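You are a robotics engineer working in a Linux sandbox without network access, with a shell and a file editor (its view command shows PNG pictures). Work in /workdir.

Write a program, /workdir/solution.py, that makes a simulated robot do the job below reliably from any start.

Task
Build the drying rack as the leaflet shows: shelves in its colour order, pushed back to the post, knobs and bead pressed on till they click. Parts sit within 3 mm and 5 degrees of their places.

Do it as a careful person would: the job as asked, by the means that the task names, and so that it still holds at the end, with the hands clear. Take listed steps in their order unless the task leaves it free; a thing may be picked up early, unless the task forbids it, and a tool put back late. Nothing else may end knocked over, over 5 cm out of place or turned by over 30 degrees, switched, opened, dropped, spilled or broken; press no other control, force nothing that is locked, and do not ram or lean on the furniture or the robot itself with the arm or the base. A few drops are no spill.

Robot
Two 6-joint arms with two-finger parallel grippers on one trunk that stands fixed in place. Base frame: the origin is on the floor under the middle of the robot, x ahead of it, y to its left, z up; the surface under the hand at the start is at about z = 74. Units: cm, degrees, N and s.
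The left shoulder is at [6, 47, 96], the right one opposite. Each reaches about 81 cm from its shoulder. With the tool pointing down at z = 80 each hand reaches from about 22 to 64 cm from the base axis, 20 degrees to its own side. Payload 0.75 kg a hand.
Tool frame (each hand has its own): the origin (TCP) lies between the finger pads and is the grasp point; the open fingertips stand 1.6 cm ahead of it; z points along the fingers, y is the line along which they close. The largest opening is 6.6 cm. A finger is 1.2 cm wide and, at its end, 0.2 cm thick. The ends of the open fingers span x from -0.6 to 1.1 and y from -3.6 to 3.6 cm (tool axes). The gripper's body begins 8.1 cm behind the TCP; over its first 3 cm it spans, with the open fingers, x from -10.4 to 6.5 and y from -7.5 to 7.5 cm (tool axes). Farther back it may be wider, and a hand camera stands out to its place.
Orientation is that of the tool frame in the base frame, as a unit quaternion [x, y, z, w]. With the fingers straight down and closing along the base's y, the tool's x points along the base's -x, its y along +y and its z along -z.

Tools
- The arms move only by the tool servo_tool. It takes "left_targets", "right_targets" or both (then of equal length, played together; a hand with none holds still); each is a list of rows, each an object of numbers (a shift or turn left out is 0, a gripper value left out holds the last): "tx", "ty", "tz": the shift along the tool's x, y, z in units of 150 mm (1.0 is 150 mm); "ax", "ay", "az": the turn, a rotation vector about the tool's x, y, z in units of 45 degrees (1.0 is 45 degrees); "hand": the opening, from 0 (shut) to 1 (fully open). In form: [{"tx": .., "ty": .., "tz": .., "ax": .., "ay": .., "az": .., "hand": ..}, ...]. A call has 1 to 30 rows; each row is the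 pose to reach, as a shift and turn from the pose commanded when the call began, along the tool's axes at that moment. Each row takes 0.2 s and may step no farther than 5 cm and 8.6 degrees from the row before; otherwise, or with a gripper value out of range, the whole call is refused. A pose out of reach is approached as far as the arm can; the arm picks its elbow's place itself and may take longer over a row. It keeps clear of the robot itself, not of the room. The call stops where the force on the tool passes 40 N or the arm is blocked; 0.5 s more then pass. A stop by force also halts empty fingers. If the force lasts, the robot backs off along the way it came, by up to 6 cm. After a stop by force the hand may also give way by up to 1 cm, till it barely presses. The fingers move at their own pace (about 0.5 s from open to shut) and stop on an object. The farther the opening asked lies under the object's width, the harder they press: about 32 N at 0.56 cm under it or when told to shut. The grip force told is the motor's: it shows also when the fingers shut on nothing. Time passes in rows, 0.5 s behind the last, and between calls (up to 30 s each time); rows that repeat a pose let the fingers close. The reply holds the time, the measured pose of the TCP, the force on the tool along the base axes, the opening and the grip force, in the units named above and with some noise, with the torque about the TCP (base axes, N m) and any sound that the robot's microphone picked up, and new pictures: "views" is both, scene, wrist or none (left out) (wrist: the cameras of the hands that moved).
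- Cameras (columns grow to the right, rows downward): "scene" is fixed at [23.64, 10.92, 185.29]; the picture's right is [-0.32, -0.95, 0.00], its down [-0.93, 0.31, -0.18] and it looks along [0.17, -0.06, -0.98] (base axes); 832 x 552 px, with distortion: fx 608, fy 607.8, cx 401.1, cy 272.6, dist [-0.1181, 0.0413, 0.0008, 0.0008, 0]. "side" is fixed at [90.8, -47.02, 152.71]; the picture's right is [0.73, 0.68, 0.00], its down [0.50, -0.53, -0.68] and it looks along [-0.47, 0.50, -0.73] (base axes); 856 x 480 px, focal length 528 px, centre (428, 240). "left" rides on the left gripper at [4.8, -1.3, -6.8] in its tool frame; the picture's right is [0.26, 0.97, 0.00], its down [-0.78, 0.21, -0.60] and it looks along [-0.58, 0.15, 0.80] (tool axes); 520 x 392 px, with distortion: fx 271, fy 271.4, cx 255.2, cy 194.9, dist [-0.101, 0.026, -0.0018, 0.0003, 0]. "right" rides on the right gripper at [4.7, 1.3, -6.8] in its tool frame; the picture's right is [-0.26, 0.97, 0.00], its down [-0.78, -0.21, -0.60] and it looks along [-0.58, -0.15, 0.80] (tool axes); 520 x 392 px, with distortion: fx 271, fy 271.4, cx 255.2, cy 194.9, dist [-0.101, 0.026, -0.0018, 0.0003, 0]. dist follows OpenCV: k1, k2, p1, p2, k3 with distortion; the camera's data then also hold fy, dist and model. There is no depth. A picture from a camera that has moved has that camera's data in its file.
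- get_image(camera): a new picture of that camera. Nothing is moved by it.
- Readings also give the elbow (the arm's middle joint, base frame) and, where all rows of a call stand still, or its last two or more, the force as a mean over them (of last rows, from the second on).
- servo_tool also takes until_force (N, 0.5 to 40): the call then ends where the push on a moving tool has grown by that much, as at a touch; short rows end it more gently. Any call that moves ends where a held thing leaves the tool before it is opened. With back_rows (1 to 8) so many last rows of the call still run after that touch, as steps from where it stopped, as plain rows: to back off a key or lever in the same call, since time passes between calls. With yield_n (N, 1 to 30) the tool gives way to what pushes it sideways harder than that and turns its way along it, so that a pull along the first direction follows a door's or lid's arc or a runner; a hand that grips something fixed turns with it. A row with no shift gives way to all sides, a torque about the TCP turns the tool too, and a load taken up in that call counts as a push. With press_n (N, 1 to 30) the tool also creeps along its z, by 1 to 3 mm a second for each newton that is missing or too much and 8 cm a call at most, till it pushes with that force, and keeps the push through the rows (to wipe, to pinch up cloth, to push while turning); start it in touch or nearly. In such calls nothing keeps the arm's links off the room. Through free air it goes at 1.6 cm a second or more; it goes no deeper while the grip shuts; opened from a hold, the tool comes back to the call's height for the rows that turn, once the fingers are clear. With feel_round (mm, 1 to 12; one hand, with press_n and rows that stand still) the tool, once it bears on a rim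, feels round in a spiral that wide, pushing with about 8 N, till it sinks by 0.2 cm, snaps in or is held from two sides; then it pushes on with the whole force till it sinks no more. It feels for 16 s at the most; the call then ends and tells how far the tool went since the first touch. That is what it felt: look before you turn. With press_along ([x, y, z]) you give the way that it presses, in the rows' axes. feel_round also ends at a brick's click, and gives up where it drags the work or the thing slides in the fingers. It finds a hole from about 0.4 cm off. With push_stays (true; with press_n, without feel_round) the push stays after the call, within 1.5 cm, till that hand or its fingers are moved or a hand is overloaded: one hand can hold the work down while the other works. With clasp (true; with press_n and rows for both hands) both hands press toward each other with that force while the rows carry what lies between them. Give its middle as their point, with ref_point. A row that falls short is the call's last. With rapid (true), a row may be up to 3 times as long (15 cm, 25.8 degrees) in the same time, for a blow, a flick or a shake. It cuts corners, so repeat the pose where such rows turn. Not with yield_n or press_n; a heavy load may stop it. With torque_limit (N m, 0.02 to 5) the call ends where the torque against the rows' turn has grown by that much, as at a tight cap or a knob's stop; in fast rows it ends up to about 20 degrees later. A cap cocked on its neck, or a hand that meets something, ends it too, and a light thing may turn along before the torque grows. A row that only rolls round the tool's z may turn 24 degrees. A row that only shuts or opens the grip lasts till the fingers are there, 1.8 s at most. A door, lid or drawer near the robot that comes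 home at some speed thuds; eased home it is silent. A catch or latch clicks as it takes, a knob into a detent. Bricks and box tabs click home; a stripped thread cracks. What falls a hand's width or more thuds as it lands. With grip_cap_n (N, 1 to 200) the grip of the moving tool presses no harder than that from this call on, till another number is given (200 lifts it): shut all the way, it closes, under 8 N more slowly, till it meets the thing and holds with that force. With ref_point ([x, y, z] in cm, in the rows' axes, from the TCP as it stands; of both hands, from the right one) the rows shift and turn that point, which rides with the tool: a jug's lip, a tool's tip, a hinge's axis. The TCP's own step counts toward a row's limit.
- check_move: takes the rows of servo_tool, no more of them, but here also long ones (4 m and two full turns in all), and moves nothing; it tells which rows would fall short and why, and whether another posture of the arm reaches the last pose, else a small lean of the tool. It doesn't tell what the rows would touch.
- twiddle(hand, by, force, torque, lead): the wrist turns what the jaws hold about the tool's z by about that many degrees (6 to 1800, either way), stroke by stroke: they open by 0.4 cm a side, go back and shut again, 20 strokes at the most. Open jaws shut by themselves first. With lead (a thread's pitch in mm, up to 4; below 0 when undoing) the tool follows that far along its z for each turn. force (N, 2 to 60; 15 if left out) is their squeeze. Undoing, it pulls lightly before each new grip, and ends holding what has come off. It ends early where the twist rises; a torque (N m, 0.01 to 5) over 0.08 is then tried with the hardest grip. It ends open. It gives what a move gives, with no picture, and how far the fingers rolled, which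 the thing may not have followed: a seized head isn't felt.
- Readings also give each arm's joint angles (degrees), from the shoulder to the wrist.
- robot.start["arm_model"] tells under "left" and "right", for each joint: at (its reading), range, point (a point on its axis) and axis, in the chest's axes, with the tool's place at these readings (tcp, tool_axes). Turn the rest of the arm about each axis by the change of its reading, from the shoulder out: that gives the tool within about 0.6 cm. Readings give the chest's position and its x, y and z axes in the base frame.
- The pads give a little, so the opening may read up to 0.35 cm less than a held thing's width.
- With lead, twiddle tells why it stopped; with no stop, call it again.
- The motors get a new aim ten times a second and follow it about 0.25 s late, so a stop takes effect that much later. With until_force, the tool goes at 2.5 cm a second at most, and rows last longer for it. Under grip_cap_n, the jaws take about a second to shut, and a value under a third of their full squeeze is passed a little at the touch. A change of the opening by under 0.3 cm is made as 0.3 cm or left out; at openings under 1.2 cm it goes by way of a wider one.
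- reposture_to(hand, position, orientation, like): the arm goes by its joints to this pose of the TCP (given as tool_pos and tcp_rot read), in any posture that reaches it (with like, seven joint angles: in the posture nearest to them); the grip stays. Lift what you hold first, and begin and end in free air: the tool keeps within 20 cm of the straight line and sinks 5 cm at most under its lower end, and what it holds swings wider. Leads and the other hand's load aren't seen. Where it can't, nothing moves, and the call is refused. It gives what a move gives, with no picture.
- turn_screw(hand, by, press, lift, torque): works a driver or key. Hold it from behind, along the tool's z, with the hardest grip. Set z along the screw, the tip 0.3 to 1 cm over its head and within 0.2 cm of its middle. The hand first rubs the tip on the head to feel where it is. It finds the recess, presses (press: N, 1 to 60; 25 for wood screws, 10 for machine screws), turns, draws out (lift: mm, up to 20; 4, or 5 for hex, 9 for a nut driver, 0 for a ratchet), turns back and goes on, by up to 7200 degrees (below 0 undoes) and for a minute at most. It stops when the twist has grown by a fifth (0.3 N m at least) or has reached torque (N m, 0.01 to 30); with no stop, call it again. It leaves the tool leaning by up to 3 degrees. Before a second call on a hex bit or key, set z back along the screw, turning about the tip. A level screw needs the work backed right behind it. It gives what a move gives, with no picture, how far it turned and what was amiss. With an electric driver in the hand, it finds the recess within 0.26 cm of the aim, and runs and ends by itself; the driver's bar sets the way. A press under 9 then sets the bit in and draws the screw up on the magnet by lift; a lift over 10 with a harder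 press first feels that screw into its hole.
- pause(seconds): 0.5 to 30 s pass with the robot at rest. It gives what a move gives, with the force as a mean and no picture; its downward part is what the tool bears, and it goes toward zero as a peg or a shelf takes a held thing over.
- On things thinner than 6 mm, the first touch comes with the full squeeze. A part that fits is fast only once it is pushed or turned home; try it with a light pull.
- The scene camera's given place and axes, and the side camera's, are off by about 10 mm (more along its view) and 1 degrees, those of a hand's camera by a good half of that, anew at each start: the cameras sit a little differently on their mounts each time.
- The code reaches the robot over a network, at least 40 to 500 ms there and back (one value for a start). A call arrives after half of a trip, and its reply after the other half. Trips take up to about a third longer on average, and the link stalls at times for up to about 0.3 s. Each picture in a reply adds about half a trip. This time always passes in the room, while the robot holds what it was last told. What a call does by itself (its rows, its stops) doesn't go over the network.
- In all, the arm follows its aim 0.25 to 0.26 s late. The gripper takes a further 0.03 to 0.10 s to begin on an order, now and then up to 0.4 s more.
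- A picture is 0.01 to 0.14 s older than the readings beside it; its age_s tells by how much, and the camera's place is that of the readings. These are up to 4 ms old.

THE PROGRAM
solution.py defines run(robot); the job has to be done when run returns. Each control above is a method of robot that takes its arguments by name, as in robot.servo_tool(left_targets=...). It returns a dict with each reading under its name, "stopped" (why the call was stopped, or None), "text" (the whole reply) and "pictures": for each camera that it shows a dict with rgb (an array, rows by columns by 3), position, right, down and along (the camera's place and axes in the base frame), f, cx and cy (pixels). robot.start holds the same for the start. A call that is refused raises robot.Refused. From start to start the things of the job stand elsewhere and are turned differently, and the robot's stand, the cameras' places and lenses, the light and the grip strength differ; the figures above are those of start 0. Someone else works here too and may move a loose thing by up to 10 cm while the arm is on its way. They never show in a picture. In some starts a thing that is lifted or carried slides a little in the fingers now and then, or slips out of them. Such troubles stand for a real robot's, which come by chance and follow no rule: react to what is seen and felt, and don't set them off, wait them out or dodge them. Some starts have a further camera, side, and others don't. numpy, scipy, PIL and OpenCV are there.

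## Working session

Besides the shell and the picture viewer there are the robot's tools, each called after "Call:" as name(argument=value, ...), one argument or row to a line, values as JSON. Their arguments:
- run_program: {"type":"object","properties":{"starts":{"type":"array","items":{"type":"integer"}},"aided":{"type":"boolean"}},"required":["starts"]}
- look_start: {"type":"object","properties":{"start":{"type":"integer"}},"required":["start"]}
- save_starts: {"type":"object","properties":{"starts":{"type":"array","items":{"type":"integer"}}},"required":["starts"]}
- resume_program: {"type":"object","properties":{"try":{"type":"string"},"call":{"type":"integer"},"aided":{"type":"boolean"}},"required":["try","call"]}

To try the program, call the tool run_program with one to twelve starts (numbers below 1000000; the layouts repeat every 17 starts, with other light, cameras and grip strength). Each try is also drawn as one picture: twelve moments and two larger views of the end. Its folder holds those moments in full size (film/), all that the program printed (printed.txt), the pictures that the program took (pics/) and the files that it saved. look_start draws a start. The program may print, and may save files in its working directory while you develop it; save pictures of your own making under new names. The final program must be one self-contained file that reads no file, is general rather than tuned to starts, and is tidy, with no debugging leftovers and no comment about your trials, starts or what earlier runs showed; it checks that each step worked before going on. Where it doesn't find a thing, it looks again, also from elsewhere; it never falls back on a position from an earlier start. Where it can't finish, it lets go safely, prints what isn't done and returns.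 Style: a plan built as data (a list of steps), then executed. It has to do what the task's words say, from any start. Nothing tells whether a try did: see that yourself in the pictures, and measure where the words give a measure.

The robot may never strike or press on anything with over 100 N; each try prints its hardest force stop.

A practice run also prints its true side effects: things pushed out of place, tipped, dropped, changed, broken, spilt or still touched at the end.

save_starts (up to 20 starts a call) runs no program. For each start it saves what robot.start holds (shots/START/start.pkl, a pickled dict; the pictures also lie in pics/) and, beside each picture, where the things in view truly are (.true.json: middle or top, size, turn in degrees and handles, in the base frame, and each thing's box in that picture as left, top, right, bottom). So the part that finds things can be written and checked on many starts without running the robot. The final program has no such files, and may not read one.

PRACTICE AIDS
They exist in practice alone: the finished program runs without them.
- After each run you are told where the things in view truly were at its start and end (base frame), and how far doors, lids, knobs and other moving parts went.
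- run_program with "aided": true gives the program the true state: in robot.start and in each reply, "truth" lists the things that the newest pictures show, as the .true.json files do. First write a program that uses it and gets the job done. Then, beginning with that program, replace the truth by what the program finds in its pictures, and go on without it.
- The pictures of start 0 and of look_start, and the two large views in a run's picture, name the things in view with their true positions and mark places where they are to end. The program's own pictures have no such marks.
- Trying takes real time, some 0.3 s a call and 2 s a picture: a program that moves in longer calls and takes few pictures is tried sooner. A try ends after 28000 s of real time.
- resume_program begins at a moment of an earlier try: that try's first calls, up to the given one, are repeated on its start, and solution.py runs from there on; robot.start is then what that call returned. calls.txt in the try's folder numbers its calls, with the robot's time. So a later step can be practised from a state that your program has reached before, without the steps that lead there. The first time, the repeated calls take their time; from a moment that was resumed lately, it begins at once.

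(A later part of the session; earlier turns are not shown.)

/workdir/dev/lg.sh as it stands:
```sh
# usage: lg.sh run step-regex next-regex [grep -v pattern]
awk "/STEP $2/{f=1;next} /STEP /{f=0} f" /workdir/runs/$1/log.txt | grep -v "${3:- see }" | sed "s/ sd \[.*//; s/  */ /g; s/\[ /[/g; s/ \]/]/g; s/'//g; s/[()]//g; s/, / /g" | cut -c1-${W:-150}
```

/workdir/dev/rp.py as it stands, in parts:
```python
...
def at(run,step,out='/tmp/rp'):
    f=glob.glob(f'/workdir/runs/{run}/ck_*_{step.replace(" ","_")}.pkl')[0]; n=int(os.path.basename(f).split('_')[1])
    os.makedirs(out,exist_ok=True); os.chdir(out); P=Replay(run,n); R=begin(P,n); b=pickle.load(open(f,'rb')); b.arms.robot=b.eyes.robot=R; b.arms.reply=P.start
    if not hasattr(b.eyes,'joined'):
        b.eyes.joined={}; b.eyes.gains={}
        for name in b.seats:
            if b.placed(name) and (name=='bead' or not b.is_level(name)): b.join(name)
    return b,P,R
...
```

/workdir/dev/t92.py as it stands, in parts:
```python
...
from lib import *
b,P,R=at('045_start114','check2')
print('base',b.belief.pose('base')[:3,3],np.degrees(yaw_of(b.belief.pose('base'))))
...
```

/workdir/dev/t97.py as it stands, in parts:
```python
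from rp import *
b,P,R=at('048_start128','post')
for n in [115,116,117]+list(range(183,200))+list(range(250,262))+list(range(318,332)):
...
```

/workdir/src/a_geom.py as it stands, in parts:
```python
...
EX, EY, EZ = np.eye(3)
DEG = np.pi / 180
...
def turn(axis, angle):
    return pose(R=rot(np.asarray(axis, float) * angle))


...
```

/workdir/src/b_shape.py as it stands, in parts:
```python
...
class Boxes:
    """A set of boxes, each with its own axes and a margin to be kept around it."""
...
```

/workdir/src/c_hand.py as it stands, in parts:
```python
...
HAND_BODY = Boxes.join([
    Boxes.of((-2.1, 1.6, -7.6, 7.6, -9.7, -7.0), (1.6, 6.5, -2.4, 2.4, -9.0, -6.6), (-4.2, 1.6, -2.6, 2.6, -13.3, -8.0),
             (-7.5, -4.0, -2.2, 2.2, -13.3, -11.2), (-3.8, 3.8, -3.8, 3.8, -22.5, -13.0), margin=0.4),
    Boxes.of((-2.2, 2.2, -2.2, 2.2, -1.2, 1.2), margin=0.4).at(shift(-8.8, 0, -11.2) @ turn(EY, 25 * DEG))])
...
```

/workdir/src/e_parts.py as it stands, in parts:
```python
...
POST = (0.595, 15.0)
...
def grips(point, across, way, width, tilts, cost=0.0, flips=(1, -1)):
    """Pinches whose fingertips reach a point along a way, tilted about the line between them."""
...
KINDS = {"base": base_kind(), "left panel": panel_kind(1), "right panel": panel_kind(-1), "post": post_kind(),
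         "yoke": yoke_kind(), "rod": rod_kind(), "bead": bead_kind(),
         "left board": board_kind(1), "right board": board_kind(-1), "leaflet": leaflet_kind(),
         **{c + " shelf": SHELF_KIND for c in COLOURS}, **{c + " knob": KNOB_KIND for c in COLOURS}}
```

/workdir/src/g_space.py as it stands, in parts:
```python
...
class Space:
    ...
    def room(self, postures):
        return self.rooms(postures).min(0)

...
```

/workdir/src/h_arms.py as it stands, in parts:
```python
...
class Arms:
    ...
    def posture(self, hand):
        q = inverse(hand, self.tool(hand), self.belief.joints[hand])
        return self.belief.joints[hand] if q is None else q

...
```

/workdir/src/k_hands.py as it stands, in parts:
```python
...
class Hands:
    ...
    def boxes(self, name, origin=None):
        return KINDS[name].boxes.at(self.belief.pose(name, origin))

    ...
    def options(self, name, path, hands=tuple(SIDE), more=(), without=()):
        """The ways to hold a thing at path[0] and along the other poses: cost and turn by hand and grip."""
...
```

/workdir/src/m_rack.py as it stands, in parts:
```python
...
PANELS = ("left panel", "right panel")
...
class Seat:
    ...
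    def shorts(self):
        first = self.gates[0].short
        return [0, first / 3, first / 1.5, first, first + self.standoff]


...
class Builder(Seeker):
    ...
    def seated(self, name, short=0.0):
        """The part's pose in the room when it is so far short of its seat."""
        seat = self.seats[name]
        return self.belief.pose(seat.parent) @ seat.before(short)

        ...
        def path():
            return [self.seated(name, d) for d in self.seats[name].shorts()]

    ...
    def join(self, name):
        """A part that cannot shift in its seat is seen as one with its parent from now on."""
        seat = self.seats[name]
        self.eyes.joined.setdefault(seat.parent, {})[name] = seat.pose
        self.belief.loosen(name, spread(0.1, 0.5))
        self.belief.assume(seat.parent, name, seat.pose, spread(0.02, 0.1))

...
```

```bash
cd /workdir; W=120 bash dev/lg.sh 048_start131 "rod" | awk '!/nose/ || NR%1==0' | sed 's/ -\?0\.\]/]/' | head -125
```

```text
 193 302.2 note choice rod left cost 0.3 grip 3 stops 2
 198 310.1 miss take [-0.07 0.12 -0.01]
 200 312.5 note grip rod 2.05 for 2.11 force 32.7
 210 324.7 nose 17.14 [0. 0.12 -0.02] [0.35 0.19 -0.16] [1.8 0.1 2.9] lean 0.04
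 210 324.7 note peck rod 14.7 [0. 0.08] mouth [-0.02 -0.05 0.01]
 213 327.5 nose 15.40 [0. 0.07 -0.13] [2.1 0.46 0.32] [0.2 -0.2 1.4] lean 0.05
 214 329.8 nose 14.11 [0. 0.16 0.08] [0.23 0.07 0.22] [-8.1 4.5 -2.1] lean 0.05
 216 329.8 nose 14.60 [-0. 0.18 0.11] [0.3 0.14 0.26] [-8.1 4.5 -2.1] lean 0.51
 217 334.3 note wiggled
 219 334.3 nose 13.80 [-0. -0.24 -0.07] [-0.09 0.35 -0.26] [-0.4 0.6 0.2] lean -0.01
 220 336.7 nose 13.04 [-0. -0.01 0.17] [1.12 -0.08 0.02] [1.7 0.1 1.8] lean -0.01
 222 336.7 nose 13.54 [-0. -0.01 0.13] [1.17 0.07 -0.04] [1.7 0.1 1.8] lean 0.49
 223 339.0 nose 12.93 [-0. -0.11 0.02] [1.87 -0.01 -0.11] [0.1 0.8 1.7] lean 0.49
 225 339.0 nose 13.12 [-0. -0.09 0.06] [1.96 -0.06 -0.04] [0.1 0.8 1.7] lean 0.69
 226 342.1 nose 8.50 [0. 0.02 -0.07] [0.01 -0.6 0.07] [-8.4 6.7 -1.6] lean 0.69
 228 342.1 nose 7.81 [-0. 0.03 0.11] [0.07 -1.05 0.16] [-8.4 6.7 -1.6] lean 0.03
 229 345.0 nose 4.23 [-0. 0.06 0.03] [0.23 -0.44 0.02] [-8.8 7.2 -2.9] lean 0.03
 231 345.0 nose 4.18 [-0. 0.1 0.06] [0.33 -0.45 0.15] [-8.8 7.2 -2.9] lean 0.03
 233 345.0 nose 4.18 [-0. 0.07 0.08] [0.33 -0.47 0.27] [-8.8 7.2 -2.9] lean 0.03
 233 345.0 note peck rod 2.5 [0. 0.08] mouth [-0.02 0.]
 236 348.3 nose 3.16 [0. -0.36 0.12] [0.14 -0.55 -1.45] [-9.1 6.9 -1.9] lean 0.06
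 239 351.2 nose 3.53 [-0. 0.33 0.17] [-0.08 -0.91 1.03] [-8.5 7.9 -3.0] lean 0.54
 242 353.9 nose 3.23 [-0. 0.08] [1.79 -0.08 0.53] [3.4 -2.6 3.1] lean 0.72
 243 356.3 nose 2.08 [0. -0.13 -0.1] [-0.17 -0.06 -0.39] [-10.2 7.7 -2.8] lean 0.72
 245 356.3 nose 1.51 [0. -0.19 0.02] [0.26 -0.01 -0.94] [-10.2 7.7 -2.8] lean 0.29
 246 358.6 nose 0.75 [0. -0.04 -0.01] [1.33 -0.4 -0.18] [5.5 -3.3 7.9] lean 0.29
 248 358.6 nose 1.37 [0. -0.06 0.02] [1.62 -0.31 -0.02] [5.5 -3.3 7.9] lean 0.93
 249 360.9 nose 0.85 [-0. 0. 0.02] [-0.02 0.07 -0.43] [-11.8 13.4 -0.4] lean 0.93
 251 360.9 nose 1.31 [0. -0.17 0.05] [0.21 -0.33 -0.76] [-11.8 13.4 -0.4] lean 1.46
 252 365.4 note wiggled
 254 365.4 nose 1.35 [0. -0.18 0.04] [0.38 -0.26 -0.72] [-8.6 10.1 -2.2] lean 1.57
 257 367.7 nose 1.43 [0. -0.17 0.03] [-1.71 0.25 -0.59] [-7.5 5.1 -2.8] lean 0.87
 261 372.1 seat rod [-1.55 0. -0.03 -0.2 0.67 0.03]
 268 382.2 miss poke [-0.23 -0.42 0.07]
 271 385.4 seat rod [-1.49 0.03 -0.01 -0.18 -0.79 0.97]
 277 394.3 miss poke [-0.17 -0.53 0.25]
 280 397.6 seat rod [-1.43 0.01 -0.01 -0.29 -2.4 2.76]
 286 406.6 miss poke [-0.26 -0.43 0.03]
 289 409.8 seat rod [-1.43 0.02 0. -0.37 -2.92 3.22]
 295 419.4 miss poke [-0.32 -0.37 0.2]
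 298 422.6 seat rod [-1.42 0.01 -0.01 -0.36 -2.38 3.06]
 298 422.6 TROUBLE the rod does not go home
 300 424.6 note choice rod left cost 0.4 grip 3 stops 2
 306 431.4 miss take [-0.01 -0.05 0.1]
 307 432.4 note grip rod 2.05 for 2.11 force 32.7
 312 441.9 nose 17.26 [0. 0.11 0.13] [-0.22 -0.97 -0.32] [0.8 0.4 3.4] lean 0.05
 312 441.9 note peck rod 14.7 [0. 0.08] mouth [0. -0.06 -0.01]
 315 444.8 nose 15.41 [-0. -0.16 -0.77] [1.6 2.11 0.2] [3.5 -1.7 0.7] lean 0.05
 318 447.6 nose 15.22 [-0. -0.27 -0.08] [1.51 -0.11 -0.35] [4.2 -0.7 1.2] lean 0.04
 321 450.6 nose 15.19 [-0. -0.1 0.09] [1.41 -0.35 0.02] [5.0 -1.4 1.6] lean 0.04
 322 453.1 nose 14.04 [0. 0.15 0.15] [-0.01 -0.18 0.09] [-7.3 3.1 -1.4] lean 0.04
 324 453.1 nose 14.63 [0. 0.11 0.18] [0.14 -0.15 -0.05] [-7.3 3.1 -1.4] lean 0.64
 325 457.6 note wiggled
 327 457.6 nose 13.76 [-0. -0.24 -0.05] [-0.42 -0.04 -0.1] [6.1 -3.2 1.3] lean 0.14
 328 459.9 nose 12.95 [-0. -0.1 -0.08] [1.14 0.07 -0.11] [5.0 -2.2 2.2] lean 0.14
 330 459.9 nose 13.21 [-0. -0.12 -0.02] [1.1 0. -0.15] [5.0 -2.2 2.2] lean 0.40
 331 462.8 nose 8.45 [0. -0.04 0.16] [0.06 -0.89 0.07] [-8.6 4.8 -1.0] lean 0.40
 333 462.8 nose 8.08 [-0. -0.09 0.04] [-0.05 -0.46 -0.1] [-8.6 4.8 -1.0] lean 0.11
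 334 465.8 nose 4.23 [0. -0.02 0.05] [0.22 -0.24] [-9.7 6.7 -1.7] lean 0.11
 336 465.8 nose 4.15 [0. 0.06 0.07] [0.35 -0.24 0.28] [-9.7 6.7 -1.7] lean 0.06
 338 465.8 nose 4.10 [-0. -0.01 0.07] [0.34 -0.26 0.33] [-9.7 6.7 -1.7] lean 0.05
 338 465.8 note peck rod 2.5 [0. 0.08] mouth [-0.04 0.02 -0.01]
 341 469.0 nose 2.99 [0. -0.35 0.12] [0.12 -0.35 -1.27] [-8.8 7.8 -1.7] lean 0.04
 344 472.4 nose 3.39 [-0. -0.13 0.17] [0.34 -0.7 -0.57] [-9.6 6.0 -1.8] lean 0.37
 345 474.7 nose 1.98 [0. -0.05 -0.01] [-0.1 -0.24 0.05] [-9.8 7.4 -0.8] lean 0.37
 347 474.7 nose 2.32 [0. -0.11 0.03] [0.08 -0.24 -0.01] [-9.8 7.4 -0.8] lean 0.75
 348 479.3 note wiggled
 350 479.3 nose 2.27 [0. -0.22 0.14] [0.14 -0.7 0.06] [0.2 0.3 -0.3] lean 0.84
 351 481.6 nose 2.11 [0. -0.09 -0.05] [2.05 -0.03 -0.4] [1.3 -0.3 2.7] lean 0.84
 353 481.6 nose 2.26 [0. -0.15 0.05] [2.05 -0.36 -0.14] [1.3 -0.3 2.7] lean 1.02
 354 486.1 note wiggled
 356 486.1 nose 2.24 [0. -0.07] [0.28 -0.22 0.12] [-7.9 9.0 -1.0] lean 1.01
 356 486.1 note peck rod 2.5 [0. 0.08] mouth [-0.04 0.02 -0.01]
 359 489.6 nose 2.63 [-0. 0.08 0.1] [0.4 -0.39 0.62] [-9.3 7.2 -2.9] lean 0.49
 360 491.9 nose 2.03 [-0. 0.03 -0.01] [2.25 -0.21 0.16] [0.8 -0.1 1.3] lean 0.49
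 362 491.9 nose 2.35 [-0. 0.01 0.02] [2.49 -0.21 0.59] [0.8 -0.1 1.3] lean 0.81
 363 496.5 note wiggled
 365 496.5 nose 2.39 [0. -0.06 -0.1] [-0. 0.51 -0.01] [9.2 -5.6 1.5] lean 0.98
 366 498.8 nose 2.16 [-0. 0.06] [0.6 -0.26 -0.28] [7.0 -1.5 3.7] lean 0.98
 368 498.8 nose 2.34 [-0. -0.01 0.03] [0.62 -0.39 -0.05] [7.0 -1.5 3.7] lean 1.17
 369 503.3 note wiggled
 371 503.3 nose 2.35 [-0. -0.01 0.04] [0.62 -0.16 0.15] [5.0 -1.0 1.3] lean 1.16
 371 503.3 note peck rod 2.5 [0.06 0.16] mouth [-0.03 0.02]
 374 506.7 nose 2.47 [-0. 0.13 0.21] [0.21 -0.89 0.66] [-9.7 7.4 -3.0] lean 0.50
 377 510.2 nose 2.70 [-0. 0.14 0.15] [0.21 -0.47 0.98] [-10.3 7.1 -1.8] lean 0.15
 378 512.6 nose 1.89 [-0. 0.16 0.15] [2.42 -0.79 0.52] [4.5 -3.3 2.7] lean 0.15
 380 512.6 nose 2.44 [-0. 0.23 0.16] [2.69 -0.81 1.16] [4.5 -3.3 2.7] lean 0.71
 381 517.1 note wiggled
 383 517.1 nose 2.48 [-0. 0.02 0.12] [0.04 -0.51 0.24] [9.4 -4.7 1.1] lean 0.96
 383 517.1 note peck rod 2.5 [-0.1 0.05] mouth [-0.03 0.02]
 386 520.5 nose 2.55 [-0. -0.05 0.15] [0.09 -0.52 -0.21] [-10.1 7.4 -2.7] lean 0.34
 389 524.0 nose 2.74 [0. -0.1 0.06] [0.1 -0.04 -0.34] [-9.3 6.4 -1.4] lean 0.04
 390 526.3 nose 2.02 [-0. -0.02 0.04] [1.61 -0.1 -0.18] [-2.2 0.6 0.4] lean 0.04
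 392 526.3 nose 2.50 [-0. 0.01 0.1] [1.9 -0.38 -0.12] [-2.2 0.6 0.4] lean 0.54
 393 531.0 note wiggled
 395 531.0 nose 2.18 [0. -0.41 0.02] [-0.89 0.08 -1.69] [10.6 -8.5 2.1] lean 0.68
 396 533.4 nose 1.93 [0. -0.16 0.05] [-1.17 -0.15 -0.49] [2.9 -1.7 1.4] lean 0.68
 398 533.4 nose 1.99 [0. -0.21 0.09] [-0.87 -0.36 -0.7] [2.9 -1.7 1.4] lean 0.78
 399 535.7 nose 1.04 [0. -0.1 -0.1] [2.18 0.21 -0.8] [0.1 2.6 3.8] lean 0.78
 401 535.7 nose 1.31 [0. -0.2 0.02] [2.24 -0.17 -0.68] [0.1 2.6 3.8] lean 1.10
 402 540.2 note wiggled
 404 540.2 nose 1.41 [0. -0.05 -0.01] [0.71 0.26 -0.14] [-10.9 10.1 0.4] lean 1.20
 405 542.7 nose 0.88 [-0. 0.19 -0.12] [2.53 0.06 -0.1] [-5.5 8.5 1.0] lean 1.20
 407 542.7 nose 1.37 [-0. 0.02 -0.03] [2.27 0.06 0.3] [-5.5 8.5 1.0] lean 1.71
 408 547.2 note wiggled
 410 547.2 nose 0.52 [0. -0.2 -0.1] [0.16 0.66 -0.59] [-9.7 7.5 -1.9] lean 1.15
 413 549.5 nose 0.55 [0. -0.2] [-1.78 0.19 -0.51] [2.5 -1.8 1.3] lean 0.63
 417 553.0 seat rod [-0.48 -0. -0.02 -0.19 0.44 0.24]
 423 561.3 miss poke [-0.01 0.03 -0.14]
 426 564.5 seat rod [-0.15 -0.01 -0.05 -0.17 0.35 0.66]
```

```bash
cd /workdir; W=125 bash dev/lg.sh 048_start121 "blue knob" | grep -v "press\|note fits" | head -70; echo; W=125 bash dev/lg.sh 048_start120 "blue knob" | grep -v "press\|note fits" | head -40
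```

```text
 407 574.6 hole blue knob 0.95 slant 0.05
 407 574.6 note lie 13 lead 0.12 slant 0.05
 409 579.3 hole blue knob 0.30 slant -0.72
 409 579.3 note lie 13 lead 0.33 slant -0.72
 409 579.3 note choice blue knob left cost 5.1 grip 14 stops 3
 414 588.0 miss take [-0.02 -0.07 -0.09]
 415 589.0 note grip blue knob 1.94 for 2.10 force 33.2
 425 602.8 note choice blue knob left cost 11.2 grip 10 stops 2
 431 616.1 miss take [0.01 -0.07 0.16]
 433 618.1 note grip blue knob 1.97 for 2.10 force 32.7
 436 622.6 TROUBLE out of the left arms reach
 447 633.4 note choice blue knob left cost 6.4 grip 11 stops 2
 452 643.8 miss take [-0.07 -0.02 0.12]
 454 645.8 note grip blue knob 1.97 for 2.10 force 32.4
 461 660.2 nose 2.80 [-0.05 0.5 -0.] [0.83 0.9 0.38] [-3.9 9.5 1.1] lean 0.03
 461 660.2 note peck blue knob 1.0 [0. 0.] mouth [-0.01 0. 0.01]
 464 663.6 nose 2.18 [-0.14 -0.05 0.] [1.01 0.9 -0.02] [-1.8 3.0 2.6] lean 0.04
 466 668.6 nose 0.33 [0.25 0.09 -0.] [0.3 -0.57 0.07] [-4.5 11.1 3.2] lean 0.04
 468 668.6 nose 0.97 [0.26 0.37 -0.] [-9.63 -0.76 0.2] [-4.5 11.1 3.2] lean -0.88
 469 673.1 note wiggled
 471 673.1 nose 0.98 [0.07 0.31 -0.] [0.07 -0.35 0.47] [-4.1 11.0 3.5] lean -0.91
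 471 673.1 note peck blue knob 1.0 [0. 0.] mouth [-0.01 0. 0.01]
 474 676.8 nose 1.21 [0.1 -0.36 0.] [11.08 -0.01 0.45] [-3.8 9.9 3.0] lean 0.02
 477 680.4 nose 3.67 [0.09 -0.26 0.] [-0.86 -1.44 0.35] [-1.7 2.8 2.3] lean 0.03
 480 683.1 nose 2.70 [0.17 0.63 -0.] [-10.68 -0.79 -0.06] [-2.8 8.1 2.3] lean -0.93
 480 683.1 TROUBLE the blue knob cannot be seen in the fingers
 489 703.6 TROUBLE the blue knob was put down as it hung
 499 718.5 spot scene blue knob [0.95 0.13 0.0] [33. 31.6 75.5] 
 501 722.0 hole blue knob 0.18 slant 0.99
 501 722.0 note lie 0 lead 0.26 slant 0.99
 508 734.7 miss poke [0.11 0.13 -0.07]
 511 737.9 seat blue shelf [0.05 -0.09 -0.01 -0.13 -0.18 -0.96]
 511 737.9 note choice blue knob left cost 6.1 grip 15 stops 3
 517 748.2 miss take [0.08 -0.05 0.05]
 518 749.2 note grip blue knob 1.99 for 2.10 force 32.8
 529 767.6 note choice blue knob left cost 10.9 grip 11 stops 2
 535 779.4 miss take [-0.01 -0.13 0.14]
 537 781.5 note grip blue knob 1.97 for 2.10 force 33.2
 544 796.6 nose 3.34 [-0.06 -0.01 0.] [1.37 0.48 -0.19] [-4.0 10.4 1.4] lean 0.03
 544 796.6 note peck blue knob 1.0 [0. 0.] mouth [-0. 0. 0.01]
 547 799.6 nose 1.88 [-0.33 0.34 -0.] [0.46 0.55 0.14] [0.2 0.9 1.9] lean 0.02
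 550 802.9 nose 2.03 [0.1 -0.08 0.] [-0.27 -0.06 -0.37] [1.0 -0.5 2.0] lean 0.02
 551 805.9 nose 0.55 [0.05 -0.01 0.] [0.08 0.09 0.03] [-3.6 9.6 2.4] lean 0.02
 553 805.9 nose 0.99 [0.04 0.15 -0.] [-6.28 -0.22 -0.] [-3.6 9.6 2.4] lean -0.57
 554 810.4 note wiggled
 556 810.4 nose 0.22 [-0.07 0.08 -0.] [3.37 0.35 -1.89] [0.3 -1.9 1.8] lean -0.18
 561 818.1 ! servo_tool None {heard: snap}
 566 823.1 seat blue knob [0. 0.01 0.06 1.09 1.17 -0.09]
 568 823.1 seat blue shelf [-0.04 -0.38 -0.01 0.19 -0.02 -0.97]
 574 832.8 miss poke [0.02 0.32 -0.22]
 577 836.1 seat blue shelf [-0.02 0.03 -0.02 0.08 -0.14 -0.67]

 389 541.4 hole blue knob 1.04 slant 0.96
 389 541.4 note lie 0 lead 0.24 slant 0.96
 389 541.4 note choice blue knob left cost 0.2 grip 2 stops 2
 394 549.6 miss take [-0.09 -0.02 -0.02]
 395 550.6 note grip blue knob 2.01 for 2.10 force 32.7
 401 563.4 nose 2.74 [-0.5 0.25 -0.] [0.01 1.31 0.56] [0.8 -2.2 3.6] lean 0.03
 401 563.4 note peck blue knob 1.0 [0. 0.] mouth [-0.01 0.03 -0.]
 404 566.7 nose 1.63 [-0.13 0.07 -0.] [-0.14 0.75 0.15] [0.6 0.6 3.1] lean 0.04
 406 571.0 nose 0.36 [0.05 -0.02 0.] [-0.03 -0.08 -0.2] [-1.4 -0.3 3.3] lean 0.04
 408 571.0 nose 0.99 [0.06 0.19 0.] [-9.04 -0.16 0.] [-1.4 -0.3 3.3] lean -0.70
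 409 575.6 note wiggled
 411 575.6 nose 0.91 [-0.03 0.16 0.] [-0.82 -0.21 -0.24] [-4.1 6.8 5.0] lean -0.78
 411 575.6 note peck blue knob 1.0 [0. 0.] mouth [-0.01 0.03 0.01]
 414 579.3 nose 1.40 [-0.01 -0.06 -0.] [9.74 0.16 0.93] [0.4 -2.2 2.2] lean 0.07
 415 581.6 nose 0.33 [-0.24 -0.06 -0.] [-0.16 0.2 -0.02] [-2.9 3.8 2.3] lean 0.07
 417 581.6 nose 0.97 [-0.27 0.21 -0.] [-9.83 0.16 0.07] [-2.9 3.8 2.3] lean -0.76
 418 586.1 note wiggled
 420 586.1 nose 0.89 [-0.21 0.29 -0.] [-0.92 0.22 -1.29] [-4.9 9.8 2.6] lean -0.84
 420 586.1 note peck blue knob 1.0 [0.06 0.08] mouth [-0.01 0.03 0.01]
 421 588.0 ! servo_tool None {left hand out of reach approached as far as the arm can: row 4 row 4: the arm would meet the ot
 421 588.0 TROUBLE the move was hindered: row 4 row 4: the arm would meet the other arm; short by 1.4 cm and 1.0 degrees
 442 616.8 miss poke [0.15 -0.09 -0.2]
 445 620.0 seat blue shelf [0.01 -0.11 -0.02 -0.1 -0.09 0.66]
 445 620.0 note choice blue knob left cost 0.2 grip 4 stops 2
 450 628.5 miss take [0.13 -0.01 0.06]
 451 629.5 note grip blue knob 1.97 for 2.10 force 33.2
 458 642.9 nose 2.95 [-0.42 0.25 -0.] [0.63 1.25 -0.13] [1.4 -1.8 3.1] lean 0.03
 458 642.9 note peck blue knob 1.0 [0. 0.] mouth [-0. 0.04 0.01]
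 461 646.2 nose 1.73 [-0.27 0.09 -0.] [0.64 0.94 -0.15] [1.6 -2.1 2.7] lean 0.02
 464 649.5 nose 2.02 [-0.34 0.38 -0.] [-0.26 -0.04 -0.19] [0.1 -0.8 2.9] lean 0.04
 467 652.8 nose 2.00 [0. 0.03 0.] [0.03 -0.02 -0.16] [0.7 -2.5 2.8] lean 0.03
 468 655.0 nose 0.51 [0.09 0.04 0.] [0.14 -0.08 -0.22] [0.8 -2.7 4.0] lean 0.03
 470 655.0 nose 0.75 [0.04 0.03 0.] [-3.8 0.02 -0.35] [0.8 -2.7 4.0] lean -0.27
 474 661.2 ! servo_tool None {heard: snap}
 479 666.2 seat blue knob [0.07 -0.01 -0.33 0.58 0.02 -0.1]
 481 666.2 seat blue shelf [0.06 0.08 -0.03 0.51 -0.2 0.17]
```

```bash
cd /workdir/dev; cat > t99.py <<'E'
from rp import *
K=KINDS['post']; r,length=POST
def setup(tilts,step):
    K.grips=[g for deep,cost in ((2.4,0.0),(1.2,0.5)) for g in grips((0,0,length-deep),EX,-EZ,2*r,tilts,cost)]; K.turns=[turn(EZ,a*DEG) for a in np.arange(0,360,step)]
    return [(d,t,f) for d in(2.4,1.2) for t in tilts for f in (1,-1)]
for run in ['048_start128','048_start125','048_start135','048_start131','048_start129','045_start108','045_start114','045_start107']:
    b,P,R=at(run,'post'); out=[]
    for tilts,step in((range(0,57,8),15),(range(0,57,8),7.5),((0,8,12,16,20,24,32,40,48,56),15),((0,8,16,20,24,32,40,48,56),7.5)):
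        names=setup(tilts,step); path=[b.seated('post',d) for d in b.seats['post'].shorts()]; t0=time.time()
        o=b.options('post',path); (h,k)=min(o,key=lambda k:o[k][0]); T=path[0]@o[h,k][1]@K.grips[k].tool; q=posture(h,T)
        out.append('%s%s c%.1f room %.1f q3 %.0f %.1fs'%(h[0],names[k],o[h,k][0],HAND_BODY.at(T).room(Boxes.join([b.boxes(p) for p in PANELS])).min(),q[2]/DEG,time.time()-t0))
    print(run[-3:],' | '.join(out).replace(', ',','))
E
python t99.py
```

```text
128 l(2.4,24,-1) c2.6 room 0.2 q3 57 0.3s | l(1.2,24,-1) c1.2 room 1.0 q3 53 0.5s | l(2.4,24,-1) c2.6 room 0.2 q3 57 0.2s | l(1.2,24,-1) c1.2 room 1.0 q3 53 0.5s
125 r(2.4,16,-1) c0.2 room 1.4 q3 61 0.2s | r(2.4,16,-1) c0.2 room 1.4 q3 61 0.4s | r(2.4,12,-1) c0.2 room 2.0 q3 56 0.2s | r(2.4,16,-1) c0.2 room 1.4 q3 61 0.5s
135 r(1.2,24,-1) c2.3 room 0.4 q3 54 0.2s | r(1.2,24,-1) c1.0 room 1.0 q3 58 0.4s | r(1.2,20,-1) c1.7 room 1.1 q3 49 0.3s | r(2.4,20,-1) c0.6 room 1.1 q3 53 0.5s
131 r(1.2,24,-1) c2.3 room 0.4 q3 54 0.2s | r(1.2,24,-1) c1.0 room 1.0 q3 57 0.5s | r(1.2,20,-1) c1.9 room 1.1 q3 47 0.3s | r(2.4,20,-1) c0.7 room 1.1 q3 52 0.5s
129 l(2.4,16,-1) c1.2 room 1.4 q3 48 0.2s | l(2.4,16,-1) c0.9 room 1.1 q3 51 0.5s | l(1.2,20,-1) c1.1 room 1.1 q3 53 0.3s | l(2.4,20,-1) c0.4 room 1.1 q3 57 0.6s
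108 r(2.4,16,-1) c0.2 room 1.4 q3 62 0.3s | r(2.4,16,-1) c0.2 room 1.4 q3 62 0.7s | r(2.4,12,-1) c0.1 room 2.0 q3 57 0.3s | r(2.4,16,-1) c0.2 room 1.4 q3 62 0.8s
114 r(1.2,24,-1) c2.6 room 0.4 q3 51 0.2s | r(1.2,24,-1) c1.1 room 1.0 q3 55 0.4s | r(1.2,24,-1) c2.6 room 0.4 q3 51 0.2s | r(1.2,24,-1) c1.1 room 1.0 q3 55 0.4s
107 r(2.4,8,-1) c0.0 room 2.0 q3 64 0.3s | r(2.4,8,-1) c0.0 room 2.0 q3 64 0.7s | r(2.4,8,-1) c0.0 room 2.0 q3 64 0.3s | r(2.4,8,-1) c0.0 room 2.0 q3 64 0.6s
```

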